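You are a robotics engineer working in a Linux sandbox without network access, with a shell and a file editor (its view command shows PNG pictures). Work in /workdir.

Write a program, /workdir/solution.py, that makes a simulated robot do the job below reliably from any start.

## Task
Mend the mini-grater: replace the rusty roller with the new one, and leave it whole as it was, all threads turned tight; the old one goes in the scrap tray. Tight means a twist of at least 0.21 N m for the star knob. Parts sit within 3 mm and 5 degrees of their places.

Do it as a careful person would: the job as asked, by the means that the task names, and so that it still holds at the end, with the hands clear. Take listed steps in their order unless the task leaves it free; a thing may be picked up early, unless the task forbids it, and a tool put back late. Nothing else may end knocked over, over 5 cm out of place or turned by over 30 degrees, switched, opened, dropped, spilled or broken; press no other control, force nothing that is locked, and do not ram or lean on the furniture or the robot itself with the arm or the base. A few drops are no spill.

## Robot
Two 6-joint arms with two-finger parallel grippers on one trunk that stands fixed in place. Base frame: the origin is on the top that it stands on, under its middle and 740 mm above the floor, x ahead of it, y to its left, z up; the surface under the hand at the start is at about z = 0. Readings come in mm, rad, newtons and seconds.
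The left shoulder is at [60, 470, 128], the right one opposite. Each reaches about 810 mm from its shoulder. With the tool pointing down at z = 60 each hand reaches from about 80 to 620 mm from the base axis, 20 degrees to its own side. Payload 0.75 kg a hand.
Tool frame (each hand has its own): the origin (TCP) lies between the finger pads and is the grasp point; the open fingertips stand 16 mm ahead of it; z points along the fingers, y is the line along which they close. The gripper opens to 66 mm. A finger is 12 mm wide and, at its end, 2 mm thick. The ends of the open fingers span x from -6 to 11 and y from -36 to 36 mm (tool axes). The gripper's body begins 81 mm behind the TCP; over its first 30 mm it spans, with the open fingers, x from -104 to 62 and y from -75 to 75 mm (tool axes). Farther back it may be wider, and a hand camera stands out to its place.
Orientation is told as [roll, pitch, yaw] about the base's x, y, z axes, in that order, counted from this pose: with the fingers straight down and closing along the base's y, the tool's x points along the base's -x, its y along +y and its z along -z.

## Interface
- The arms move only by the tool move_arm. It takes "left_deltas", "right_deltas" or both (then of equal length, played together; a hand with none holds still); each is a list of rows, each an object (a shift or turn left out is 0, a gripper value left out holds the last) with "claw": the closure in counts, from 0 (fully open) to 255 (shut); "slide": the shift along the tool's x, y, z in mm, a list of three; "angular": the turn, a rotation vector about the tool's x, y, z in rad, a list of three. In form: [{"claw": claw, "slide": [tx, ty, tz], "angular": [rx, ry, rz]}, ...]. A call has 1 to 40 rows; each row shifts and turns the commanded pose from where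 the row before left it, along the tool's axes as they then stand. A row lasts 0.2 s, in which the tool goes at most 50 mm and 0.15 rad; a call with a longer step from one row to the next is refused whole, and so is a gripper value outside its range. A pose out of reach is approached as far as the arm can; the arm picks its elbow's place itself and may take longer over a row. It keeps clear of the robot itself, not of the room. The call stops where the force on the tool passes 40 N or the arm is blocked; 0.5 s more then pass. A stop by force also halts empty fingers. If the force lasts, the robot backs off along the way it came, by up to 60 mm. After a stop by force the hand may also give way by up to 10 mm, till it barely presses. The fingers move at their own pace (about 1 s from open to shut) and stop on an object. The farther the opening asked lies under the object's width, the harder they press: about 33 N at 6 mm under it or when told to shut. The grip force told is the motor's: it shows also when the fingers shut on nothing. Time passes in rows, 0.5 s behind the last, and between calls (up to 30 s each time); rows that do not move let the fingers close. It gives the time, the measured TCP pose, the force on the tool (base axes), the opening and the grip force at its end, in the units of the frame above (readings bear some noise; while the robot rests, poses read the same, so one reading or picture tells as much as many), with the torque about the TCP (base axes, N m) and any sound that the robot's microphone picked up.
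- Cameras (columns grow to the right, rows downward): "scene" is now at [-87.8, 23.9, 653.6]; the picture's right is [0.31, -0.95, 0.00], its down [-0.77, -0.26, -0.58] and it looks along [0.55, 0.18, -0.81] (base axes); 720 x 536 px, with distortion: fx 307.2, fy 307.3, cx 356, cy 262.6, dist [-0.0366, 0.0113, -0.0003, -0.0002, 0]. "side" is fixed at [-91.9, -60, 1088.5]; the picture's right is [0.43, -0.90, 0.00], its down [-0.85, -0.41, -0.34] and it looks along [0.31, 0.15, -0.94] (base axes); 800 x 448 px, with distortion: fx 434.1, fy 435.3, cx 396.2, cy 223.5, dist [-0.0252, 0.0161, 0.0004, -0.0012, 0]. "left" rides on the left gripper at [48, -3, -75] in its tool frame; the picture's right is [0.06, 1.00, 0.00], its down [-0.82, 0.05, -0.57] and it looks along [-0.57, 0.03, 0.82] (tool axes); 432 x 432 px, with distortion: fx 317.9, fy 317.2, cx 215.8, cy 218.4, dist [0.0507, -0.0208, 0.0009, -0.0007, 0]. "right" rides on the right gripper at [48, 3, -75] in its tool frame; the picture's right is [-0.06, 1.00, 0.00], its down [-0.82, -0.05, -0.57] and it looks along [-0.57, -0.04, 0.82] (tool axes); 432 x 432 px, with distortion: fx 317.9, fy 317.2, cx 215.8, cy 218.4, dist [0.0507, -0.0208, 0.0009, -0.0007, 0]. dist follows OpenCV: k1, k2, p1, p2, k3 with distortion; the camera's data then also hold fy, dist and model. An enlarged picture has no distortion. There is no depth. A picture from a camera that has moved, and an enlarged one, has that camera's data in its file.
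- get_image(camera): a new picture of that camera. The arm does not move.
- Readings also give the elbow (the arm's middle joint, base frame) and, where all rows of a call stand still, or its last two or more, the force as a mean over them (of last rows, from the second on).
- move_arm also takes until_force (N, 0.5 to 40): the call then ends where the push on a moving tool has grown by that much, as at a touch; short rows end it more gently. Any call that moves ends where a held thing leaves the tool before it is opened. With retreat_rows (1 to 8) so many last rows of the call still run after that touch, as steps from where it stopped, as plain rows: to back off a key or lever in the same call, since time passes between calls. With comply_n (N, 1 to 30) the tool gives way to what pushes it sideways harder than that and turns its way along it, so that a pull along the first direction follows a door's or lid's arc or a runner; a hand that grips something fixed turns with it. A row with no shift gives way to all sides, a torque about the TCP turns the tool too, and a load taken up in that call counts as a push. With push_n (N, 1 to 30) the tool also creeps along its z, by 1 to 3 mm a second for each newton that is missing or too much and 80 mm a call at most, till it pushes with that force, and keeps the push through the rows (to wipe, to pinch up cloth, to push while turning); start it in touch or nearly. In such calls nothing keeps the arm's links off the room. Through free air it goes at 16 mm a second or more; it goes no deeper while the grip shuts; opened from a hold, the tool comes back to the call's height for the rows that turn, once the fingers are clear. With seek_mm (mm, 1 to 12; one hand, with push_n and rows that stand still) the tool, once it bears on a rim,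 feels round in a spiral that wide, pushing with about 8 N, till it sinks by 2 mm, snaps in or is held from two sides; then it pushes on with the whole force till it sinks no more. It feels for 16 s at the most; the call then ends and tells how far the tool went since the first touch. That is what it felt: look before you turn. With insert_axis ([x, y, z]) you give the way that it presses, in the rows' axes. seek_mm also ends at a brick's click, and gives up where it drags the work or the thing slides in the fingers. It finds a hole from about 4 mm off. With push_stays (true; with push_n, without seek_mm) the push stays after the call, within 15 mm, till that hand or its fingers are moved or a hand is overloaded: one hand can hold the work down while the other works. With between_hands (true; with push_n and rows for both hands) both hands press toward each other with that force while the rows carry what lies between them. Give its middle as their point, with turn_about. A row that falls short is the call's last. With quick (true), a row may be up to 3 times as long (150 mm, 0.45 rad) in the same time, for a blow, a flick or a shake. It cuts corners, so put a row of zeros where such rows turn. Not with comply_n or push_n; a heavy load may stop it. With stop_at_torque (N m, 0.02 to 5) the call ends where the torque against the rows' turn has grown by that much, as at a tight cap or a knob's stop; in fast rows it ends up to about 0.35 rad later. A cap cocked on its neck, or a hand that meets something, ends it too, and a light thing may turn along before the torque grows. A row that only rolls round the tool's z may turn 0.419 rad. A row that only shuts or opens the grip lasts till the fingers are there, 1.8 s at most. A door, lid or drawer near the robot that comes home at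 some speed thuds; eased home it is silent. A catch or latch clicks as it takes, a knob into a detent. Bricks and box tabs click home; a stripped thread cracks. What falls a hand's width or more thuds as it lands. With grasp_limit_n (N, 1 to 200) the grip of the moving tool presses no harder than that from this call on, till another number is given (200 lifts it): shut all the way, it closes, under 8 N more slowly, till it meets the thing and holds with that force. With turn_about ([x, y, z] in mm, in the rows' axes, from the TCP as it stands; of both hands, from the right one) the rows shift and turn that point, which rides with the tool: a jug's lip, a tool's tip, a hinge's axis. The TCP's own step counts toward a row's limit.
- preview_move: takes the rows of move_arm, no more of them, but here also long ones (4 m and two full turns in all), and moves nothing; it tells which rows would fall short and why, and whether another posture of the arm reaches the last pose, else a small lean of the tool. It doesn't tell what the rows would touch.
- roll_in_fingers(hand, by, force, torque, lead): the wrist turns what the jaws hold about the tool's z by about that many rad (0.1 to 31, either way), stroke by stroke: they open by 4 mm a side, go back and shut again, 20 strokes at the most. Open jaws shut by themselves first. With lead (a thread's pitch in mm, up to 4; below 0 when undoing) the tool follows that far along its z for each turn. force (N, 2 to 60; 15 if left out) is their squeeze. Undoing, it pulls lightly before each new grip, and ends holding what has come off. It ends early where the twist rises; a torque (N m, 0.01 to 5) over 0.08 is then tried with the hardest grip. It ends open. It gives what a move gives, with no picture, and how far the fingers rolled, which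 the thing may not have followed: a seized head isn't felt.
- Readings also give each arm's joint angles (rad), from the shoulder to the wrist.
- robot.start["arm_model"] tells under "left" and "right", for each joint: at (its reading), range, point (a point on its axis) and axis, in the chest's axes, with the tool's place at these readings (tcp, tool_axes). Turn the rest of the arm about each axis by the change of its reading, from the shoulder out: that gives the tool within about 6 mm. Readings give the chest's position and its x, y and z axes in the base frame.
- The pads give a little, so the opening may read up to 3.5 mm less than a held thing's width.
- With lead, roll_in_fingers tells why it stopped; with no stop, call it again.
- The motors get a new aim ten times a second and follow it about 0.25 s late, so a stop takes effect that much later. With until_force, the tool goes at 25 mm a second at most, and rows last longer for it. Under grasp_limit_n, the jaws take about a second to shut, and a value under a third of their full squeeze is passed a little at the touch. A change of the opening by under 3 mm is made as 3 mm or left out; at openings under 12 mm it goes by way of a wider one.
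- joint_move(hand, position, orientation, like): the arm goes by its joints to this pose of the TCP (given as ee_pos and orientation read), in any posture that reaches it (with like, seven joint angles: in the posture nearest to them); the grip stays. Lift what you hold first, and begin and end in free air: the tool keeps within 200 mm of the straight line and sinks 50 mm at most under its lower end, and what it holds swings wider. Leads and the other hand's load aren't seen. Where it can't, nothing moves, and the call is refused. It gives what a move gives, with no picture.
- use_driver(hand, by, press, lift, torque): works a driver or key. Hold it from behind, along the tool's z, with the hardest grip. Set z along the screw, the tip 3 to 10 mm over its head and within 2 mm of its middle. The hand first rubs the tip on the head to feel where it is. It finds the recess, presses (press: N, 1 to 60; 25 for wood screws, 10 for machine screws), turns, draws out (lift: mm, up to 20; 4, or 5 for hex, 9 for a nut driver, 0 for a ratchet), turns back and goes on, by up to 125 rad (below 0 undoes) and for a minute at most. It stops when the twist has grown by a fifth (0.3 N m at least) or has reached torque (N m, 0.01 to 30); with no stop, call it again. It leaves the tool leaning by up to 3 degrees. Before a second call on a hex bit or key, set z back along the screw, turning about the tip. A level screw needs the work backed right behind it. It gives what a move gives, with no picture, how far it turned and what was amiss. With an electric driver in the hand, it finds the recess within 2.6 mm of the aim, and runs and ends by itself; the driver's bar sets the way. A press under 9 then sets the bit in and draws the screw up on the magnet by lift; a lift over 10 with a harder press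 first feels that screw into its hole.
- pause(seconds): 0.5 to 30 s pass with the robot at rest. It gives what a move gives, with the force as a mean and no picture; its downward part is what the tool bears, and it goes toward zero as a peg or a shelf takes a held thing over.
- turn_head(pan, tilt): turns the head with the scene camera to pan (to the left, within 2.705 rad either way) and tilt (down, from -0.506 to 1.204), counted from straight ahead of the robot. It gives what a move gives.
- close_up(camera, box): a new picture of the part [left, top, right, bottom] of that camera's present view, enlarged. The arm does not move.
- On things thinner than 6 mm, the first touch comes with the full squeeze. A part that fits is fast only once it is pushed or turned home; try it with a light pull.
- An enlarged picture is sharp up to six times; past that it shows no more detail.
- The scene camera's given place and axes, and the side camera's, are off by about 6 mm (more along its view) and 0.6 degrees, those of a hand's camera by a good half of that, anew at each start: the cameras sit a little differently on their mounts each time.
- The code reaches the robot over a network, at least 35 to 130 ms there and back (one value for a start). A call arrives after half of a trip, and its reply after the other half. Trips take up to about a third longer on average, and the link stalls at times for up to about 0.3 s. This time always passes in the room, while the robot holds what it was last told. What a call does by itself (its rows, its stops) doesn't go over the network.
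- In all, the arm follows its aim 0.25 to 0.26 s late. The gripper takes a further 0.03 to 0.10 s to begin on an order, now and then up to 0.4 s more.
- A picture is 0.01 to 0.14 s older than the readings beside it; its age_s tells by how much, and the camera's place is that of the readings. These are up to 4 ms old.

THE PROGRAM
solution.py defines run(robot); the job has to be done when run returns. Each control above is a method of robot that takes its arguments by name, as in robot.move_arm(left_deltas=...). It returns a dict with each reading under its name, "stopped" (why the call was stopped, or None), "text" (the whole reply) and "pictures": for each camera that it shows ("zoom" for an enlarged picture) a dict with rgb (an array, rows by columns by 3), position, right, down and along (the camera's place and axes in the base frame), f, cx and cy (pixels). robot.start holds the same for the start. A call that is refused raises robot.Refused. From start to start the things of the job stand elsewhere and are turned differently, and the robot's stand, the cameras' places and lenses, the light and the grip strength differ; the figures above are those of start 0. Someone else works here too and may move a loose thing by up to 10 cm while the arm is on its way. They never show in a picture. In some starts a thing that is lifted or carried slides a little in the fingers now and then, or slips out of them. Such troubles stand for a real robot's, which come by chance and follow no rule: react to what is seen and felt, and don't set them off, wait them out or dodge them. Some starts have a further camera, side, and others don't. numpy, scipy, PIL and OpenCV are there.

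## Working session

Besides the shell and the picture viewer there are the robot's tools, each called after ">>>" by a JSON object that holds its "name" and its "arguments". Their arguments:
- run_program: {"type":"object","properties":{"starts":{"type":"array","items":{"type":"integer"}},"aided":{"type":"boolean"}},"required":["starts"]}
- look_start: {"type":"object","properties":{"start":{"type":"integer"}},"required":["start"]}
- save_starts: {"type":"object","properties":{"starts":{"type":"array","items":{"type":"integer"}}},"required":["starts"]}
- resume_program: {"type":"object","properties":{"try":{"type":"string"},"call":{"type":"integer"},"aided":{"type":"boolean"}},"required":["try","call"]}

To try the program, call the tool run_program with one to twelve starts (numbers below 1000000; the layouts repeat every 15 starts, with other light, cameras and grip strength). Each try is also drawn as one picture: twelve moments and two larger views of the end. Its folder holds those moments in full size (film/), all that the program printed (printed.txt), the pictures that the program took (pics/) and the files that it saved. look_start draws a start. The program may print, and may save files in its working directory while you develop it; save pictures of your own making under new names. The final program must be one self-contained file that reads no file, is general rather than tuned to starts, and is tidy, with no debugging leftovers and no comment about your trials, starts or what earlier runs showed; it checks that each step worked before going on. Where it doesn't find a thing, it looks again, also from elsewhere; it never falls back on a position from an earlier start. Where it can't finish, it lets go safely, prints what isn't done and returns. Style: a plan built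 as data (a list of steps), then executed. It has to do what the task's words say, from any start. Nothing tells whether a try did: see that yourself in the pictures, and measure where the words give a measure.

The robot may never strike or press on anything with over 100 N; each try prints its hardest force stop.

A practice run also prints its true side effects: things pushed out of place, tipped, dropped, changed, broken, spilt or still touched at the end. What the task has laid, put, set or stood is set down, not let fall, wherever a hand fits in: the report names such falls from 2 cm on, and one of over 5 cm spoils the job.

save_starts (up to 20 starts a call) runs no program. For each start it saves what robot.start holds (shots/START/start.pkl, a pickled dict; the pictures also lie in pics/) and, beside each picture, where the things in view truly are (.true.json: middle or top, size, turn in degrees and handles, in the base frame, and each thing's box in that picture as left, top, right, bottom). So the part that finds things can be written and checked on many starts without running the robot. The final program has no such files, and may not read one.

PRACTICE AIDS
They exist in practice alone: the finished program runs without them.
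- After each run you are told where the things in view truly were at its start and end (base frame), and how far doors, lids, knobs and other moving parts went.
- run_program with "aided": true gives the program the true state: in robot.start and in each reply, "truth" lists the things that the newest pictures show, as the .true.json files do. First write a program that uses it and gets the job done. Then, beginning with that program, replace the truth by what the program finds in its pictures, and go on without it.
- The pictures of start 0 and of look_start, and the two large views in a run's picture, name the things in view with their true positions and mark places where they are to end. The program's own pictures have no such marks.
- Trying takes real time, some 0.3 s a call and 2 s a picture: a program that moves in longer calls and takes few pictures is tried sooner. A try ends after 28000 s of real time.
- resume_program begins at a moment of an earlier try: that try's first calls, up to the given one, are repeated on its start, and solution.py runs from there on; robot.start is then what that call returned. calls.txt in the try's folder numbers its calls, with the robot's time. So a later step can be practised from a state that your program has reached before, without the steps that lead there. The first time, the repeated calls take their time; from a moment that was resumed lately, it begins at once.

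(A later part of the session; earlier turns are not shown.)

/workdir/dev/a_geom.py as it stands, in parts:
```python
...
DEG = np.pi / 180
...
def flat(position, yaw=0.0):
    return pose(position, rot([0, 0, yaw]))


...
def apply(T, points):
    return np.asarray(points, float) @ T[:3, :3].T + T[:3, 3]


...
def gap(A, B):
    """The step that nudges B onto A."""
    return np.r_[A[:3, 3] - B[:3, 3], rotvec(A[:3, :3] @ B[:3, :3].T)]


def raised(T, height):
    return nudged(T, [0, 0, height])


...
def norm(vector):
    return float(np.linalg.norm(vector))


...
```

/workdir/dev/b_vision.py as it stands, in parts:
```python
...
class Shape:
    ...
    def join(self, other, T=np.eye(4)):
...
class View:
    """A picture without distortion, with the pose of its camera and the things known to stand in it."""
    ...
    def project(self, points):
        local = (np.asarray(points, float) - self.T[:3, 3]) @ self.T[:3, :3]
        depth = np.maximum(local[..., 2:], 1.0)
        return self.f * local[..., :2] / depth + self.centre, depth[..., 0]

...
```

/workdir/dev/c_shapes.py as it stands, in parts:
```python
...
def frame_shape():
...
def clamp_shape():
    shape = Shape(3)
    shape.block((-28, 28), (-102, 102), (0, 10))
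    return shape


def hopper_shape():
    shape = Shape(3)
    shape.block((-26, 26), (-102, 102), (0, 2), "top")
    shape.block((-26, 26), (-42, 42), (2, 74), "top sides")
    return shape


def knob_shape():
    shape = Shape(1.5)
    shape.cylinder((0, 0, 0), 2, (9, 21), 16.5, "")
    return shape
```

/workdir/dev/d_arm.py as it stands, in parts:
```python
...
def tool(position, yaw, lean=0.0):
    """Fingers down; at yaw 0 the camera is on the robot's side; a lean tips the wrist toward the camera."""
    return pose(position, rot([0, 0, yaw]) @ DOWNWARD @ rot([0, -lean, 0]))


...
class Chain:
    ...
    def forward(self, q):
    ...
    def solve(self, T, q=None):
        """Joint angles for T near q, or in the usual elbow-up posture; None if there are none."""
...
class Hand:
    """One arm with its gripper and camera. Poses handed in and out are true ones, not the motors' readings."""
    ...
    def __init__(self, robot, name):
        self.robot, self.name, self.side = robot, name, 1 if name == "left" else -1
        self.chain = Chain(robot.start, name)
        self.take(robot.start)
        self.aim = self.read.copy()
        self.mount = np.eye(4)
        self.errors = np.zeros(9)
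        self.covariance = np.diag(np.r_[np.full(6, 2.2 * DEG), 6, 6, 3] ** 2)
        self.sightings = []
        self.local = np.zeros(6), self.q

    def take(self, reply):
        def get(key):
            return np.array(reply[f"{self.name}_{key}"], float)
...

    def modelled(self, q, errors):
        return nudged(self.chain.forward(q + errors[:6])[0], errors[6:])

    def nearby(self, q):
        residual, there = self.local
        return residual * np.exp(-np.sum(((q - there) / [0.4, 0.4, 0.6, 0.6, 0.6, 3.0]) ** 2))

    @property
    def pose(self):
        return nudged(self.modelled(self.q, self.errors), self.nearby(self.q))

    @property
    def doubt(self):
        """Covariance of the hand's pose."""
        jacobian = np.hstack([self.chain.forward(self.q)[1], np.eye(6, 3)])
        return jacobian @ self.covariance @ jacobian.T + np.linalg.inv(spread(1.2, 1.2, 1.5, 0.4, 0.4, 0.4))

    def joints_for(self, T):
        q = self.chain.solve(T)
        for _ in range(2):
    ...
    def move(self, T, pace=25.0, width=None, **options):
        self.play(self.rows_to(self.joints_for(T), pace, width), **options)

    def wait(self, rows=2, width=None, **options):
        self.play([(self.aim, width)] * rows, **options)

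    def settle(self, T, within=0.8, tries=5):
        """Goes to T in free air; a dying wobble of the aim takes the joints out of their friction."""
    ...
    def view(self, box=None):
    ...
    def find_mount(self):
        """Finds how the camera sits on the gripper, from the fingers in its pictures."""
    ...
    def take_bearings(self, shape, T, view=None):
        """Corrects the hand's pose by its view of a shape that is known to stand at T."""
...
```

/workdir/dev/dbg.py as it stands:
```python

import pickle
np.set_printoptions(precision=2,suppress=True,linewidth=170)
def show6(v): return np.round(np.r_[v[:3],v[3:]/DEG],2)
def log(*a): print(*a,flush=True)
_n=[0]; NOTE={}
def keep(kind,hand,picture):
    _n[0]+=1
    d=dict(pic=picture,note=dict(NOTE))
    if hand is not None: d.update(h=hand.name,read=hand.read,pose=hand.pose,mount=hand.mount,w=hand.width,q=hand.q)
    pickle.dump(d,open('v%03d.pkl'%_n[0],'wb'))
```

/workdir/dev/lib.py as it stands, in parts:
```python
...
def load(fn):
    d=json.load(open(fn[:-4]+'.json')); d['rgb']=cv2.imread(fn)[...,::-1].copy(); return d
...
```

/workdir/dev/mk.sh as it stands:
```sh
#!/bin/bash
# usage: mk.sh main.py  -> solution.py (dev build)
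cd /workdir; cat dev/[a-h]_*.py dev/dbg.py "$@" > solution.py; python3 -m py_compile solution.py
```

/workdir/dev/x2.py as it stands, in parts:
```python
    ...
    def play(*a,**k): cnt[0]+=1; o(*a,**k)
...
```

```bash
cd /workdir; cat > dev/x3.py <<'EOF'
def run(robot):
    H={n:Hand(robot,n) for n in ('left','right')}
    for h in H.values(): h.move(tool([300,h.side*330,280],-h.side*30*DEG))
    h=H['right']
    for P in ([265,-10,160],[380,-250,90]):
        T=tool(P,90*DEG); h.move(raised(T,30)); h.move(T)
        for step,n in ((1.5,20),(-1.5,30),(4,10),(-4,10)):
            out=[]
            for i in range(n):
                h.play([(raised(h.aim,step),None)])
                qa=h.chain.solve(h.aim,h.q)
                out.append(np.r_[h.aim[2,3]-P[2],h.read[2,3]-P[2],(qa-h.q)[[1,2,4]]*1e3 if qa is not None else [99]*3,h.force[2]])
            log(P,step); log(np.round(np.array(out).T,1))
    log(h.text)
EOF
dev/mk.sh dev/x3.py
```

```text
(no output)
```

>>> {"name": "run_program", "arguments": {"starts": [1], "aided": true}}

```text
start 1: the program ran to its end; ended at 121 s after 146 calls; force stops 0; side effects: none; picture: runs/014_start1/film.png
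truly, at the start (base frame, mm): new roller middle [180.0, -172.0, 33.0], turned 163.0 degrees; red bearing clamp middle [265.0, 120.0, 86.0], turned -90.0 degrees; steel hopper middle [265.0, 120.0, 128.0], turned -90.0 degrees; star knob middle [265.0, 208.0, 104.0], turned -90.0 degrees; star knob middle [265.0, 32.0, 104.0], turned -90.0 degrees; rusty roller middle [266.0, 120.0, 74.0], turned -90.0 degrees; scrap tray top [245.0, 390.0, 16.0], turned -90.0 degrees; scrap tray middle [245.0, 390.0, 25.0], turned -90.0 degrees; grater leaflet middle [629.0, 409.0, 133.0], turned -88.0 degrees; green grater frame middle [307.0, 120.0, 60.0], turned -90.0 degrees; beige work board middle [335.0, 120.0, 6.0], turned -90.0 degrees
truly, at the end (base frame, mm): new roller middle [180.0, -172.0, 33.0], turned 163.0 degrees; red bearing clamp middle [265.0, 120.0, 86.0], turned -90.0 degrees; steel hopper middle [265.0, 120.0, 128.0], turned -90.0 degrees; star knob middle [265.0, 208.0, 104.0], turned -90.0 degrees; star knob middle [265.0, 32.0, 104.0], turned -90.0 degrees; rusty roller middle [266.0, 120.0, 74.0], turned -90.0 degrees; scrap tray top [245.0, 390.0, 16.0], turned -90.0 degrees; roller rest middle [265.0, -130.0, 29.0], turned -90.0 degrees; scrap tray middle [245.0, 390.0, 25.0], turned -90.0 degrees; green grater frame middle [307.0, 120.0, 60.0], turned -90.0 degrees; beige work board middle [335.0, 120.0, 6.0], turned -90.0 degrees; grater leaflet middle [629.0, 409.0, 133.0], turned -88.0 degrees
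  18.6  18.4  18.7  18.6  18.3  17.9  16.4  16.   15.3  14.5  12.8  12.5  12.1  11.3   9.7   9.    7.7   6.1   4.7   3.5   1.1  -0.6  -1.9  -3.6  -4.9  -6.5
   -7.7  -9.1 -10.2]
 [-25.1 -23.6 -21.8 -19.2 -17.4 -15.  -13.2 -10.6  -9.8  -7.2  -5.9  -4.   -2.9  -0.9   0.4   3.    2.6   4.5   4.6   2.9   4.9   4.3   2.1   1.9   1.9   4.5   3.
    4.6   4.5   5.8]
 [ -1.4   2.6   4.8   7.6  10.2  11.1  12.6   9.1  11.8  11.1  11.8   8.5  11.2  12.3  13.    9.1  12.5  10.7  10.1  12.9  11.3   8.9  11.3  12.3  11.6   8.6  10.5
    9.3   9.8   9.5]
 [ -2.3  -6.9  -8.1  -7.8  -9.3  -5.5  -6.7  -5.8  -7.7  -7.4  -7.4  -6.8  -9.9 -10.2  -7.   -5.   -8.1  -8.1  -7.7  -8.8  -7.4  -6.1  -8.5  -7.1  -6.4  -6.1  -6.4
   -6.8  -7.2  -8.2]
 [ -5.5  -1.9  -1.6   1.6   2.6   3.7   3.3   4.1   5.1   5.    5.8   5.4   5.6   5.    7.3   6.5   8.2   6.8   6.6   7.3   6.5   8.    6.4   8.4   7.6   7.3   6.5
    7.2   6.5   7.8]]
[380, -250, 90] 4
[[-11.   -7.   -3.    1.    5.    9.   13.   17.   21.   25. ]
 [-10.2 -10.3  -9.   -7.3  -5.8  -2.8  -1.3   2.3   5.6   9.9]
 [ -0.4  -5.6 -11.8 -16.7 -21.2 -25.9 -32.1 -31.1 -33.7 -33.3]
 [  3.5  -4.2  -5.4  -6.7  -9.5  -6.5  -6.9  -9.8  -8.5  -8. ]
 [  0.4   2.4   0.6   2.7   4.8   3.1   3.6   3.5   5.7   4.7]
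 [ -0.2  -4.2  -5.8  -7.   -8.5  -9.1  -9.9 -10.4  -9.9 -10.5]]
[380, -250, 90] -4
[[ 21.   17.   13.    9.    5.    1.   -3.   -7.  -11.  -15. ]
 [ 10.2  10.2   8.    6.7   4.5   3.    0.3  -2.6  -6.9 -10.3]
 [-28.7 -22.8 -17.9 -13.   -8.7  -3.7   1.6   4.3   2.6   5.5]
 [  1.    7.4   7.    9.9  10.4  12.5   9.8  10.   11.4   9.4]
 [ -6.1  -5.3  -5.6  -7.1  -8.  -10.3  -6.3  -9.2  -6.9  -7.9]
 [ -2.7   1.3   3.3   3.7   4.1   5.4   7.5   7.2   7.1   7.8]]
time_s: 121.0
left_ee_pos: [300.1, 329.9, 279.4]
left_orientation: [0.002, 0.0, -0.522]
left_wrist_force: [0.0, -0.4, 0.6]
left_moment: [0.01, 0.0, 0.01]
left_width: 66.0
left_gripper_force: 0.0
left_joint angles: [0.529, -0.255, 0.0, 1.672, -0.002, 1.726, 0.005]
left_elbow: [43.9, 478.9, 433.1]
right_ee_pos: [382.1, -249.8, 79.7]
right_orientation: [-0.01, 0.002, 1.569]
right_wrist_force: [2.4, 2.2, 7.8]
right_moment: [-0.22, 0.37, -0.06]
right_width: 66.0
right_gripper_force: 0.0
right_joint angles: [0.604, 0.202, 0.0, 1.819, -0.009, 1.114, -0.962]
right_elbow: [157.1, -403.1, 409.9]
right joints allow a turn about the tool's z of: [4.014, -2.094]
chest position: [-0.0, 0.1, 128.1]
chest axes: [[1.0, 0.0, 0.0], [0.0, 1.0, 0.0], [0.0, 0.0, 1.0]]
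head pan, tilt: [0.44, 1.134]
```

```bash
cd /workdir; python3 - <<'EOF'
import re
t=open('runs/014_start1/printed.txt').read()
t=re.sub(r'\n  (?=[ \-\d])',' ',t)
t=re.sub(r' +',' ',t)
print(t[:t.index('[380, -250, 90] 4')])
EOF
```

```text
[265, -10, 160] 1.5
[[ 1.5 3. 4.5 6. 7.5 9. 10.5 12. 13.5 15. 16.5 18. 19.5 21. 22.5 24. 25.5 27. 28.5 30. ]
 [ -3.8 -3.9 -3.9 -3.7 -1. 1. 1.3 1.7 4.4 6.2 7.5 11.1 12.4 15.2 17.2 17.4 20.1 22.9 23. 23.3]
 [-11.6 -11.5 -12.1 -11. -10.5 -11.4 -10.9 -11.4 -9.8 -9.9 -8.9 -8.7 -7.7 -8.3 -7.5 -6.7 -6.8 -5.6 -5.6 -3.7]
 [ 1.8 -3.8 -7.8 -14.1 -10.9 -7.7 -12.5 -15.4 -14. -12.9 -15.3 -8.5 -10.8 -5.5 -5.1 -11. -6.7 -4.3 -9. -16.3]
 [ -2.8 2.6 1.5 4.8 1.1 -1.2 3.2 4.8 3.5 2.5 3.9 0.6 1.9 -2. -1.3 1. -0.8 -0.9 3. 5.7]
 [ 3.5 0.6 -7.6 -7.4 -8.8 -10.2 -7.7 -9.8 -9. -9.2 -9.2 -9.4 -9.4 -9.8 -9.7 -8.3 -10.1 -10. -7.4 -10.5]]
[265, -10, 160] -1.5
[[ 28.5 27. 25.5 24. 22.5 21. 19.5 18. 16.5 15. 13.5 12. 10.5 9. 7.5 6. 4.5 3. 1.5 0. -1.5 -3. -4.5 -6. -7.5 -9. -10.5 -12. -13.5 -15. ]
 [ 23.4 23.3 22.6 21.7 21.4 17.2 16. 13.9 12.8 11.4 10.2 8.1 5.9 4.9 3.3 1.1 -0.9 -2.3 -4.1 -5. -7.4 -9.9 -11.3 -11.4 -13.3 -15.1 -15.3 -18.6 -18.8 -21.4]
 [ -5. -6. -7.1 -9.1 -10.6 -10.3 -11.5 -12.6 -12.6 -13. -15.2 -14.2 -14.5 -14.8 -15.9 -14.8 -15.6 -16.4 -15.7 -16.1 -16. -15.7 -17.5 -16.2 -16.8 -15.8 -16.8 -14.6 -16.2 -14.9]
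 [ -8.7 -2.4 2.2 7.7 14.1 4.5 7.7 7.5 8.7 9.8 14.5 10.9 9. 11.3 12.7 8.5 8.1 9.9 7.7 10.4 7.2 3.4 6.7 9.1 8.9 6.1 12.2 2.5 9.4 3.6]
 [ -0.6 -5.1 -5.9 -7.5 -12.5 -8.6 -9.6 -8.3 -9.6 -10.2 -12.8 -11. -9.2 -9.8 -11.2 -8. -9.1 -10.1 -8.5 -9. -7.8 -6.1 -10.2 -11.4 -9.6 -8.7 -12.9 -6.3 -10.8 -7.1]
 [ -0.5 3.8 8. 8.2 7. 7.2 8.2 7.4 8.1 8.1 7.1 7.3 8. 7.4 7.2 7.6 7.6 5.8 7.3 7.6 7.4 5.9 5.8 5.4 6.8 6.9 5.7 4.7 6.4 7.1]]
[265, -10, 160] 4
[[-11. -7. -3. 1. 5. 9. 13. 17. 21. 25. ]
 [-21.4 -19.7 -14.1 -10.9 -6.4 -1.5 3.7 7.8 12.1 16.4]
 [-16.2 -17.2 -16. -17.4 -15.4 -15. -14.2 -13. -11.8 -10.8]
 [ -7.5 -13.6 -10.3 -10.7 -12.2 -9.9 -7.3 -9. -10.1 -10.6]
 [ 1.8 2.6 1.7 1.6 3.1 0.3 0.4 0. 0.8 0.4]
 [ -6.7 -7.7 -7.7 -8.5 -8.7 -9. -9.2 -9.1 -10.2 -10. ]]
[265, -10, 160] -4
[[ 21. 17. 13. 9. 5. 1. -3. -7. -11. -15. ]
 [ 16.5 12.4 7.9 2.8 -0.8 -4.4 -9.4 -14.2 -16. -21.7]
 [-11.2 -14.9 -15.2 -15.4 -16.2 -16.1 -18.2 -17.7 -17.1 -17.7]
 [ 3.7 9.6 8.5 5.1 7.8 9. 9.2 5.6 12. 7.2]
 [ -9.1 -10. -9.9 -6.3 -10. -9.5 -10.2 -9. -11.5 -10.6]
 [ 4.1 7.8 7.4 7.5 7.1 7. 7.1 7.5 6.4 4.5]]
[380, -250, 90] 1.5
[[ 1.5 3. 4.5 6. 7.5 9. 10.5 12. 13.5 15. 16.5 18. 19.5 21. 22.5 24. 25.5 27. 28.5 30. ]
 [ 4.8 4.7 4.6 4.6 4.8 5.1 5.7 6.9 7.4 8.8 9.1 10.9 11.2 11.3 12.9 13.3 14.8 15.1 16.4 18.1]
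 [ 6.1 4.2 1.2 -0.9 -2.5 -5.3 -6.6 -8.3 -10.7 -11.2 -12.5 -15.2 -16.8 -18.4 -20.7 -21.9 -22.3 -24.5 -25.4 -27.3]
 [ 3.3 0.2 -1.4 -3.8 -6.3 -6.7 -8.1 -6.8 -7.1 -6.7 -9.3 -4.3 -6.5 -9.3 -5.7 -7.9 -7.4 -8.7 -8.2 -4.7]
 [ -1.6 3.5 3.6 2.3 3.6 2.4 3.8 4.1 2.4 2.5 3.8 1.6 3.7 5.3 2.4 4.7 2.9 1.7 3.2 1.6]
 [ 2.6 0.2 -0.4 -2. -4. -5. -5.4 -6.4 -6.8 -7.4 -7.4 -7.4 -7.7 -8.9 -8.2 -7.8 -8.5 -8.5 -9.7 -9.7]]
[380, -250, 90] -1.5
[[ 28.5 27. 25.5 24. 22.5 21. 19.5 18. 16.5 15. 13.5 12. 10.5 9. 7.5 6. 4.5 3. 1.5 0. -1.5 -3. -4.5 -6. -7.5 -9. -10.5 -12. -13.5 -15. ]
 [ 18.4 18.6 18.4 18.7 18.6 18.3 17.9 16.4 16. 15.3 14.5 12.8 12.5 12.1 11.3 9.7 9. 7.7 6.1 4.7 3.5 1.1 -0.6 -1.9 -3.6 -4.9 -6.5 -7.7 -9.1 -10.2]
 [-25.1 -23.6 -21.8 -19.2 -17.4 -15. -13.2 -10.6 -9.8 -7.2 -5.9 -4. -2.9 -0.9 0.4 3. 2.6 4.5 4.6 2.9 4.9 4.3 2.1 1.9 1.9 4.5 3. 4.6 4.5 5.8]
 [ -1.4 2.6 4.8 7.6 10.2 11.1 12.6 9.1 11.8 11.1 11.8 8.5 11.2 12.3 13. 9.1 12.5 10.7 10.1 12.9 11.3 8.9 11.3 12.3 11.6 8.6 10.5 9.3 9.8 9.5]
 [ -2.3 -6.9 -8.1 -7.8 -9.3 -5.5 -6.7 -5.8 -7.7 -7.4 -7.4 -6.8 -9.9 -10.2 -7. -5. -8.1 -8.1 -7.7 -8.8 -7.4 -6.1 -8.5 -7.1 -6.4 -6.1 -6.4 -6.8 -7.2 -8.2]
 [ -5.5 -1.9 -1.6 1.6 2.6 3.7 3.3 4.1 5.1 5. 5.8 5.4 5.6 5. 7.3 6.5 8.2 6.8 6.6 7.3 6.5 8. 6.4 8.4 7.6 7.3 6.5 7.2 6.5 7.8]]
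```

```bash
cd /workdir; cat > dev/x3.py <<'EOF'
def run(robot):
    H={n:Hand(robot,n) for n in ('left','right')}
    for h in H.values(): h.move(tool([300,h.side*330,280],-h.side*30*DEG))
    h=H['right']
    for P in ([265,-10,160],[380,-250,90]):
        T=tool(P,90*DEG); h.move(raised(T,30)); h.move(T)
        for j,step,n in ((1,-5,14),(1,5,20),(1,-5,6),(2,-3,10),(2,3,14),(2,-3,4)):
            out=[]; q0=h.q.copy()
            for i in range(n):
                qa=h.chain.solve(h.aim,h.q); qa[j]+=step*1e-3
                h.play([(h.chain.forward(qa)[0],None)])
                out.append(np.r_[(qa-h.q)[j]*1e3,(h.q-q0)[[1,2,4]]*1e3,norm(gap(h.aim,h.read)[:3])])
            log(P,j,step); log(np.round(np.array(out).T,0).astype(int))
EOF
dev/mk.sh dev/x3.py
```

```text
(no output)
```

>>> {"name": "run_program", "arguments": {"starts": [1], "aided": true}}

```text
start 1: the program ran to its end; ended at 119 s after 142 calls; force stops 0; side effects: none; picture: runs/015_start1/film.png
truly, at the start (base frame, mm): new roller middle [180.0, -172.0, 33.0], turned 163.0 degrees; red bearing clamp middle [265.0, 120.0, 86.0], turned -90.0 degrees; steel hopper middle [265.0, 120.0, 128.0], turned -90.0 degrees; star knob middle [265.0, 208.0, 104.0], turned -90.0 degrees; star knob middle [265.0, 32.0, 104.0], turned -90.0 degrees; rusty roller middle [266.0, 120.0, 74.0], turned -90.0 degrees; scrap tray top [245.0, 390.0, 16.0], turned -90.0 degrees; scrap tray middle [245.0, 390.0, 25.0], turned -90.0 degrees; grater leaflet middle [629.0, 409.0, 133.0], turned -88.0 degrees; green grater frame middle [307.0, 120.0, 60.0], turned -90.0 degrees; beige work board middle [335.0, 120.0, 6.0], turned -90.0 degrees
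truly, at the end (base frame, mm): new roller middle [180.0, -172.0, 33.0], turned 163.0 degrees; red bearing clamp middle [265.0, 120.0, 86.0], turned -90.0 degrees; steel hopper middle [265.0, 120.0, 128.0], turned -90.0 degrees; star knob middle [265.0, 208.0, 104.0], turned -90.0 degrees; star knob middle [265.0, 32.0, 104.0], turned -90.0 degrees; rusty roller middle [266.0, 120.0, 74.0], turned -90.0 degrees; scrap tray top [245.0, 390.0, 16.0], turned -90.0 degrees; roller rest middle [265.0, -130.0, 29.0], turned -90.0 degrees; scrap tray middle [245.0, 390.0, 25.0], turned -90.0 degrees; green grater frame middle [307.0, 120.0, 60.0], turned -90.0 degrees; beige work board middle [335.0, 120.0, 6.0], turned -90.0 degrees; grater leaflet middle [629.0, 409.0, 133.0], turned -88.0 degrees
 5   6   4   5]
 [  3   1  -2  -1   0  -2   0  -3  -7  -3   0   1  -6  -2  -4  -1  -4  -1   0  -4]
 [ 19  16  14  11   9   6   4   3   3   3   5   4   2   3   3   4   3   5   4   3]]
[265, -10, 160] 1 -5
[[  2  -3  -7 -11 -18 -23]
 [  0   0  -1  -2   0   0]
 [  1   2   1   2  -1  -1]
 [ -1   3   4   5   6   7]
 [  4   7   8  11  13  15]]
[265, -10, 160] 2 -3
[[-15 -16 -17 -14 -16 -16 -17 -14 -17 -21]
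 [  0   0   0   1  -1   0  -2   0  -1  -2]
 [  0  -1  -4  -9 -11 -13 -15 -21 -21 -21]
 [ -3  -2  -1   0  -1   1  -1   1  -6  -7]
 [ 16  17  17  17  16  17  16  16  16  17]]
[265, -10, 160] 2 3
[[-16 -17 -12 -13 -14 -10  -9  -7  -5 -12 -11  -9  -7  -5]
 [  0   0   0  -2   0   0  -1  -1  -2  -2  -2  -2  -3  -3]
 [ -1   2   1   4   8   8   9  10  11  21  24  24  25  26]
 [  1   1   4   0  -1   2   2   4   3   1   4   4   4   3]
 [ 16  16  15  14  15  14  13  12  11  13  13  12  11  11]]
[265, -10, 160] 2 -3
[[ -7 -10 -12 -14]
 [  1   0   1   1]
 [ -1  -1  -2  -3]
 [  2   1   3   3]
 [ 12  12  13  14]]
[380, -250, 90] 1 -5
[[  0  -6 -11 -16 -20 -25 -29 -29 -32 -34 -38 -31 -36 -32]
 [ -1   1   1   0   0   0  -1  -6  -8 -11 -13 -24 -24 -33]
 [  2   2   2   3   4   3   4   5   5   6   3   6   6   5]
 [ -3  -3  -3  -4  -6  -6  -7  -8  -7  -8  -4  -7  -6  -8]
 [  4   2   3   4   6   8  10  10  11  12  13  11  13  11]]
[380, -250, 90] 1 5
[[-26 -20 -15 -11  -6  -1   4   6   6   6   6   6   7   7   3   2   6   6   7   7]
 [ -1  -2  -2  -1  -1  -1  -1   2   7  13  17  22  26  31  40  46  47  52  56  61]
 [  1   1   1   1   0   1   3   2   3   3   4   2   3   3   3   4   4   3   3   3]
 [  0  -2  -1  -2   0   0  -3  -1  -1  -1  -3   1  -1  -1   0   0   0   0   0   0]
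 [  9   7   6   4   3   3   4   5   4   4   4   5   5   5   4   3   4   4   5   5]]
[380, -250, 90] 1 -5
[[  2  -3  -8 -14 -18 -23]
 [  0   0   0   1   0   0]
 [  0   0   0  -1   0  -2]
 [  1   0   0   5   3   5]
 [  4   3   4   6   7   8]]
[380, -250, 90] 2 -3
[[  2  -2  -3  -2  -3  -4  -2  -2  -6  -4]
 [ -1  -1   0   0   0  -1  -1  -1  -2  -2]
 [  0   1  -1  -5  -7  -9 -14 -17 -16 -21]
 [ -1  -2  -2  -3  -1  -2  -2  -3  -5  -5]
 [  9  10  11  10  11  11  10  10  11  10]]
[380, -250, 90] 2 3
[[ 0  3  5  8 11  7  9 13  9 10 10 13  9 10]
 [ 0  0 -1 -1 -1 -1 -2 -1 -2 -2 -3 -2 -3 -3]
 [-1 -1  0  0  0  6  7  7 13 16 19 19 25 28]
 [ 1  1  1  1  2 -1 -2  1 -3 -1 -2  0 -2 -1]
 [ 9  8  7  7  6  7  7  6  6  6  6  6  6  6]]
[380, -250, 90] 2 -3
[[ 6  2 -1 -3]
 [ 0  0 -1 -1]
 [ 1  1  2  1]
 [ 1  1  1  2]
 [ 6  7  8  9]]
```

```bash
cd /workdir; head -40 runs/015_start1/printed.txt
```

```text
[265, -10, 160] 1 -5
[[-16 -22 -26 -32 -37 -41 -44 -44 -43 -45 -46 -48 -39 -39]
 [  0   1   0   1   1   0  -2  -7 -13 -16 -19 -23 -37 -42]
 [  6   7   8   6   8  10  10  15  18  16  14  13  18  18]
 [ -3  -3  -4  -3  -3  -5  -5 -10 -11 -10  -6  -1 -10 -10]
 [  7  10  12  15  18  20  22  24  24  24  24  25  22  22]]
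[265, -10, 160] 1 5
[[-34 -28 -23 -18 -14  -8  -4   2   6   7   1   4   8   4   6   5   3   1   3   7]
 [  0  -1  -1  -1   0  -1   0  -1   0   4  15  17  18  27  30  36  43  50  53  54]
 [ -2  -1   0  -1  -2   0  -1   4   7   7   6   6   5   4   7   7   5   6   4   5]
 [  3   1  -2  -1   0  -2   0  -3  -7  -3   0   1  -6  -2  -4  -1  -4  -1   0  -4]
 [ 19  16  14  11   9   6   4   3   3   3   5   4   2   3   3   4   3   5   4   3]]
[265, -10, 160] 1 -5
[[  2  -3  -7 -11 -18 -23]
 [  0   0  -1  -2   0   0]
 [  1   2   1   2  -1  -1]
 [ -1   3   4   5   6   7]
 [  4   7   8  11  13  15]]
[265, -10, 160] 2 -3
[[-15 -16 -17 -14 -16 -16 -17 -14 -17 -21]
 [  0   0   0   1  -1   0  -2   0  -1  -2]
 [  0  -1  -4  -9 -11 -13 -15 -21 -21 -21]
 [ -3  -2  -1   0  -1   1  -1   1  -6  -7]
 [ 16  17  17  17  16  17  16  16  16  17]]
[265, -10, 160] 2 3
[[-16 -17 -12 -13 -14 -10  -9  -7  -5 -12 -11  -9  -7  -5]
 [  0   0   0  -2   0   0  -1  -1  -2  -2  -2  -2  -3  -3]
 [ -1   2   1   4   8   8   9  10  11  21  24  24  25  26]
 [  1   1   4   0  -1   2   2   4   3   1   4   4   4   3]
 [ 16  16  15  14  15  14  13  12  11  13  13  12  11  11]]
[265, -10, 160] 2 -3
[[ -7 -10 -12 -14]
 [  1   0   1   1]
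 [ -1  -1  -2  -3]
 [  2   1   3   3]
 [ 12  12  13  14]]
[380, -250, 90] 1 -5
[[  0  -6 -11 -16 -20 -25 -29 -29 -32 -34 -38 -31 -36 -32]
 [ -1   1   1   0   0   0  -1  -6  -8 -11 -13 -24 -24 -33]
 [  2   2   2   3   4   3   4   5   5   6   3   6   6   5]
```

```bash
cd /workdir; cat > dev/dbg.py <<'EOF'


import pickle,glob,os
np.set_printoptions(precision=2,suppress=True,linewidth=170)
def show6(v): return np.round(np.r_[v[:3],v[3:]/DEG],2)
def log(*a): print(*a,flush=True)
_n=[0]; NOTE={}; LAST={}
def truth(r,name):
    t=r['truth']; t=t['things'] if isinstance(t,dict) else t
    return [x for x in t if x['name']==name and 'centre' in x]
def keep(kind,hand,picture):
    _n[0]+=1
    d=dict(pic=picture,note=dict(NOTE),kind=kind,truth=LAST.get('reply',{}).get('truth'),call=LAST.get('n'))
    if hand is not None: d.update(h=hand.name,read=hand.read,pose=hand.pose,mount=hand.mount,w=hand.width,q=hand.q)
    pickle.dump(d,open('v%03d.pkl'%_n[0],'wb'))
    cv2.imwrite('v%03d.jpg'%_n[0],np.ascontiguousarray(picture['rgb'][...,::-1]),[1,92])
class Proxy:
    def __init__(s,r): s._r=r; s.start=r.start; s.Refused=r.Refused; LAST['n']=0; LAST['reply']=r.start
    def __getattr__(s,k):
        f=getattr(s._r,k)
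        def g(**a):
            r=f(**a); LAST['n']+=1; LAST['reply']=r; return r
        return g
class _P(pickle.Pickler):
    def persistent_id(s,o):
        if isinstance(o,Proxy): return ('robot',)
        if (isinstance(o,type) or type(o).__name__=='function') and globals().get(getattr(o,'__name__',None)) is o and o.__module__==Proxy.__module__: return ('g',o.__name__)
class _U(pickle.Unpickler):
    def persistent_load(s,p): return s.robot if p[0]=='robot' else globals()[p[1]]
def _key(r): return '%.1f_%s'%(r['time_s'],'_'.join('%.1f'%v for v in list(r['left_ee_pos'])+list(r['right_ee_pos'])))
def checkpoint(state,label):
    os.makedirs('/workdir/ckpt',exist_ok=True)
    r=LAST['reply']; log('== call',LAST['n'],'t',r.get('time_s'),'v',_n[0],label)
    if 'left_ee_pos' in r:
        with open('/workdir/ckpt/%s.pkl'%_key(r),'wb') as f: _P(f).dump((state,LAST['n']))
def restore(robot):
    if robot.start['time_s']<=0: return None
    with open('/workdir/ckpt/%s.pkl'%_key(robot.start),'rb') as f:
        u=_U(f); u.robot=robot; state,LAST['n']=u.load(); return state
EOF
python3 - <<'EOF'
import re
s=open('/workdir/dev/d_arm.py').read()
s=s.replace('''        self.local = np.zeros(6), self.q

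    def take''','''        self.local = np.zeros(6), self.q
        self.picture_size = list(robot.start["pictures"][name]["rgb"].shape[1::-1])

    def take''')
s=s.replace('''    @property
    def picture_size(self):
        return list(self.robot.start["pictures"][self.name]["rgb"].shape[1::-1])

''','')
open('/workdir/dev/d_arm.py','w').write(s)
EOF
cat > dev/x4.py <<'EOF'
def scene(robot,p,half=60):
    v=View(robot.get_image(camera='scene')['pictures']['scene']); u=v.project(p)[0]
    keep('scene',None,robot.close_up(camera='scene',box=[int(u[0]-half),int(u[1]-half*.75),int(u[0]+half),int(u[1]+half*.75)])['pictures']['zoom'])
def st(h,t): log(t,h.pose[:3,3],'w',h.width,h.squeeze,'F',h.force,'M',h.moment)
def lower(h,most=25):
    for i in range(int(most/2)):
        z=h.pose[2,3]; h.play([(raised(h.aim,-3),None)])
        if h.force[2]>14: break
    st(h,'down %d'%i)
def run(robot):
    robot=Proxy(robot); s=restore(robot)
    if s is None:
        c=truth(robot.start,'steel hopper')[0]['centre']
        s=dict(G=flat([c[0],c[1],0]),H={n:Hand(robot,n) for n in ('left','right')},i=0)
    G,H=s['G'],s['H']
    S=frame_shape().join(clamp_shape(),flat([0,0,81])).join(hopper_shape(),flat([0,0,91]))
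    for k in (1,-1): S.join(knob_shape(),flat([0,k*88,93]))
    def aside(h): h.move(tool([300,h.side*330,280],-h.side*30*DEG))
    def begin():
        for h in H.values(): aside(h)
    def knob(n):
        h=H[n]; s=h.side
        h.move(G@tool([60,s*230,190],-s*60*DEG)); h.find_mount()
        for p,yaw in (([-20,s*100,240],20),([0,s*130,200],120),([0,s*100,190],90)):
            h.move(G@tool(p,-s*yaw*DEG)); h.wait(); h.take_bearings(S,G)
        for z in (150,137):
            T=G@tool([0,s*88,z],-s*90*DEG); log(show6(h.settle(T))); h.take_bearings(S,G)
        T=G@tool([0,s*88,120],-s*90*DEG)
        h.move(raised(T,17)@flat([0,0,0],28*DEG),width=44)
        log(show6(h.settle(T@flat([0,0,0],28*DEG),0.9))); h.view()
        for i in range(44):
            h.wait(1,0); a=h.aim.copy()
            h.play([(a@flat([0,0,0],-k*20*DEG),None) for k in range(1,4)])
            if i==43: break
            a=raised(a,1.1/6)
            h.play([(h.aim,44)]+[(a@flat([0,0,0],-k*20*DEG),None) for k in (2,1,0)])
        st(h,'free'); h.view(); h.play([(raised(h.aim,k*5),None) for k in range(1,10)]); st(h,'up'); h.view()
        scene(robot,apply(G,[0,s*88,110]))
        h.move(G@tool([0,s*150,160],-s*90*DEG)); h.move(G@tool([80,s*150,60],-s*90*DEG)); h.move(G@tool([80,s*150,45],-s*90*DEG)); lower(h)
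        h.wait(2,50); h.view(); h.move(raised(h.pose,40)); h.view(); h.move(raised(h.pose,100)); aside(h)
    def hopper():
        h=H['left']; T=G@tool([0,0,160],-90*DEG)
        h.move(G@tool([0,140,200],-90*DEG),width=66); h.view(); h.move(G@tool([0,120,150],-90*DEG)); h.view(); h.view([130,0,330,200]);h.move(G@tool([0,120,200],-90*DEG))
        h.move(raised(T,35)); h.wait(); h.take_bearings(S,G); log(show6(h.settle(T))); h.view(); h.wait(2,0); st(h,'grip'); h.view(); scene(robot,apply(G,[0,0,110]))
        h.play([(raised(h.aim,k*5),None) for k in range(1,12)]); st(h,'up'); h.view(); scene(robot,apply(G,[0,0,110]))
        h.move(G@tool([0,200,200],-90*DEG)); h.move(G@tool([130,300,200],-90*DEG)); h.move(G@tool([130,300,92],-90*DEG)); lower(h); h.view()
        h.wait(2,66); h.view(); h.move(raised(h.pose,50)); h.view(); aside(h); scene(robot,apply(G,[0,0,90]))
    def tour():
        for n in H:
            h=H[n]; s=h.side
            for p,yaw in (([0,s*20,190],90),([-30,s*20,170],20),([0,s*100,150],90),([-30,s*80,150],30),([40,s*70,170],150),([0,s*10,140],90)):
                h.move(G@tool(p,-s*yaw*DEG)); h.wait(); h.view()
            h.move(G@tool([0,s*100,200],-s*90*DEG)); aside(h)
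    for label,f in [('begin',begin),('kr',lambda:knob('right')),('kl',lambda:knob('left')),('hopper',hopper),('tour',tour)][s['i']:]:
        f(); s['i']+=1; checkpoint(s,label)
EOF
dev/mk.sh dev/x4.py
```

```text
(no output)
```

>>> {"name": "run_program", "arguments": {"starts": [0], "aided": true}}

```text
start 0: the program ran to its end; ended at 689 s after 446 calls; force stops 0; side effects: none; picture: runs/016_start0/film.png
truly, at the start (base frame, mm): new roller middle [204.0, -208.0, 33.0], turned -163.0 degrees; red bearing clamp middle [265.0, 20.0, 86.0], turned -90.0 degrees; steel hopper middle [265.0, 20.0, 128.0], turned -90.0 degrees; star knob middle [265.0, 108.0, 104.0], turned -90.0 degrees; star knob middle [265.0, -68.0, 104.0], turned -90.0 degrees; rusty roller middle [266.0, 20.0, 74.0], turned -90.0 degrees; scrap tray top [245.0, 290.0, 16.0], turned -90.0 degrees; green grater frame middle [307.0, 20.0, 60.0], turned -90.0 degrees; roller rest middle [265.0, -230.0, 29.0], turned -90.0 degrees; beige work board middle [335.0, 20.0, 6.0], turned -90.0 degrees; scrap tray middle [245.0, 290.0, 25.0], turned -90.0 degrees
truly, at the end (base frame, mm): new roller middle [204.0, -208.0, 33.0], turned -163.0 degrees; red bearing clamp middle [265.0, 20.0, 86.0], turned -90.0 degrees; steel hopper middle [395.0, 321.0, 50.0], turned -90.0 degrees; star knob middle [346.0, 165.0, 23.0], turned -17.0 degrees; star knob middle [347.0, -126.0, 23.0], turned -20.0 degrees; rusty roller middle [265.0, 20.0, 74.0], turned -90.0 degrees; scrap tray top [245.0, 290.0, 16.0], turned -90.0 degrees; scrap tray middle [245.0, 290.0, 25.0], turned -90.0 degrees; roller rest middle [266.0, -230.0, 29.0], turned -90.0 degrees; grater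 leaflet middle [635.0, 260.0, 133.0], turned -90.0 degrees; green grater frame middle [307.0, 20.0, 60.0], turned -90.0 degrees; beige work board middle [335.0, 20.0, 6.0], turned -90.0 degrees
== call 2 t 10.3 v 0 begin
right mount [ 1.49 -2.59 -1.33  0.12 -0.24 -0.  ] [0.97, 0.98, 1.0]
   bearings right [244.  -82.7 243.1] 0.86 565 [-2.33 13.71  0.88  0.71 -3.07 -0.64]
   bearings right [ 265.12 -108.5   192.14] 0.73 417 [-2.37 -1.2   2.71  0.22 -0.25  0.31]
   bearings right [265.11 -82.41 191.62] 0.85 462 [ 0.39 -0.3  -1.54  0.29 -0.14 -0.22]
[-0.11 -0.03  1.14  0.24 -0.2  -0.19]
   bearings right [265.11 -67.97 148.86] 0.96 385 [-0.24 -0.85 -0.23  0.33 -0.12  0.07]
[-0.23 -1.07 -2.42 -0.22  0.28 -0.25]
   bearings right [265.23 -66.93 139.42] 0.97 371 [-0.11 -0.04 -0.25  0.09 -0.02  0.01]
[-0.36  0.26  1.45  0.17 -0.23  0.17]
free [265.27 -67.79 127.68] w 31.2 32.1 F [-1.5 -3.1  0.1] M [ 0.32 -0.14 -0.04]
up [264.74 -67.99 160.18] w 31.2 33.1 F [-1.3 -0.8 -8.1] M [ 0.35 -0.18  0.01]
down 6 [ 346.59 -125.43   39.53] w 31.2 32.8 F [ 0.3  1.  14.8] M [-0.45  0.32  0.06]
== call 185 t 288.5 v 14 kr
left mount [-3.93 -4.7   2.15  0.11  0.05 -0.04] [0.97, 0.95, 0.91]
   bearings left [244.9 123.  242.3] 0.9 626 [-0.03 -3.71  0.27 -0.45 -0.29 -2.72]
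   bearings left [265.43 147.13 192.23] 0.89 391 [-2.29  2.07 -0.88 -0.88 -0.04  0.24]
   bearings left [265.14 123.58 191.97] 0.88 464 [ 0.25 -0.23  0.78  0.32 -0.06 -0.11]
[ 0.7   2.06 -0.01 -0.06  0.02 -0.13]
   bearings left [264.3  105.94 150.01] 0.95 401 [-0.02 -0.31 -0.69  0.19  0.03 -0.09]
[-0.26 -0.02  0.54  0.01 -0.1  -0.06]
   bearings left [265.26 108.02 136.46] 0.91 382 [0.16 0.01 0.01 0.18 0.03 0.01]
[ 0.22 -0.55  0.37 -0.26 -0.07  0.14]
free [265.   108.12 129.01] w 31.0 32.7 F [ 1. -4.  2.] M [ 0.35  0.03 -0.06]
up [264.65 109.41 160.9 ] w 31.0 32.4 F [ -0.5   1.9 -10.5] M [-0.36 -0.12 -0.01]
down 5 [345.77 165.69  40.33] w 31.0 33.0 F [-0.4 -1.4 17.1] M [ 0.52  0.38 -0.04]
== call 366 t 559.7 v 28 kl
   bearings left [265.08  19.73 201.88] 0.92 99 [-0.56  0.61  0.9  -0.41 -0.19  0.05]
[-0.14  0.71 -2.04  0.13  0.17  0.04]
grip [265.04  19.29 161.84] w 51.5 32.5 F [  6.  -13.4   8.6] M [0.61 0.02 0.04]
up [263.9   21.42 218.51] w 51.5 32.6 F [-11.8  24.8 -13.5] M [-0.35 -0.17 -0.03]
down 5 [394.77 319.18  82.38] w 51.5 32.5 F [ 3.  -0.1 18.8] M [ 0.39  0.93 -0.03]
== call 406 t None v 41 hopper
== call 446 t 688.6 v 53 tour
```

```bash
cd /workdir; cat dev/mont.py; R=runs/016_start0; python3 dev/mont.py 4 432 $R/v0{10,11,13,14,29,31,33,34,35,37,39,40}.jpg; cp pics/m.png pics/m1.png; python3 dev/mont.py 4 432 $R/v0{42,43,44,45,46,47,48,49,50,51,52,53}.jpg; cp pics/m.png pics/m2.png; python3 dev/mont.py 2 720 $R/v0{12,36,38,41}.jpg
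```

```text
import sys,cv2,numpy as np,glob
def mont(ims,fn,cols=4,w=432,labels=None):
    ims=[cv2.imread(i) if isinstance(i,str) else i for i in ims]
    h=max(int(i.shape[0]*w/i.shape[1]) for i in ims); rows=(len(ims)+cols-1)//cols
    W=np.zeros((rows*h,cols*w,3),np.uint8)
    for k,i in enumerate(ims):
        i=cv2.resize(i,(w,int(i.shape[0]*w/i.shape[1])),interpolation=cv2.INTER_AREA if i.shape[1]>w else cv2.INTER_CUBIC).copy()
        if labels: cv2.putText(i,str(labels[k]),(3,14),0,0.5,(0,255,255),1,cv2.LINE_AA)
        W[(k//cols)*h:(k//cols)*h+i.shape[0],(k%cols)*w:(k%cols+1)*w]=i
    cv2.imwrite(fn,W)
if __name__=='__main__':
    fs=sys.argv[3:]; mont(fs,'/workdir/pics/m.png',int(sys.argv[1]),int(sys.argv[2]),[f.split('/')[-1][:-4] for f in fs])
```

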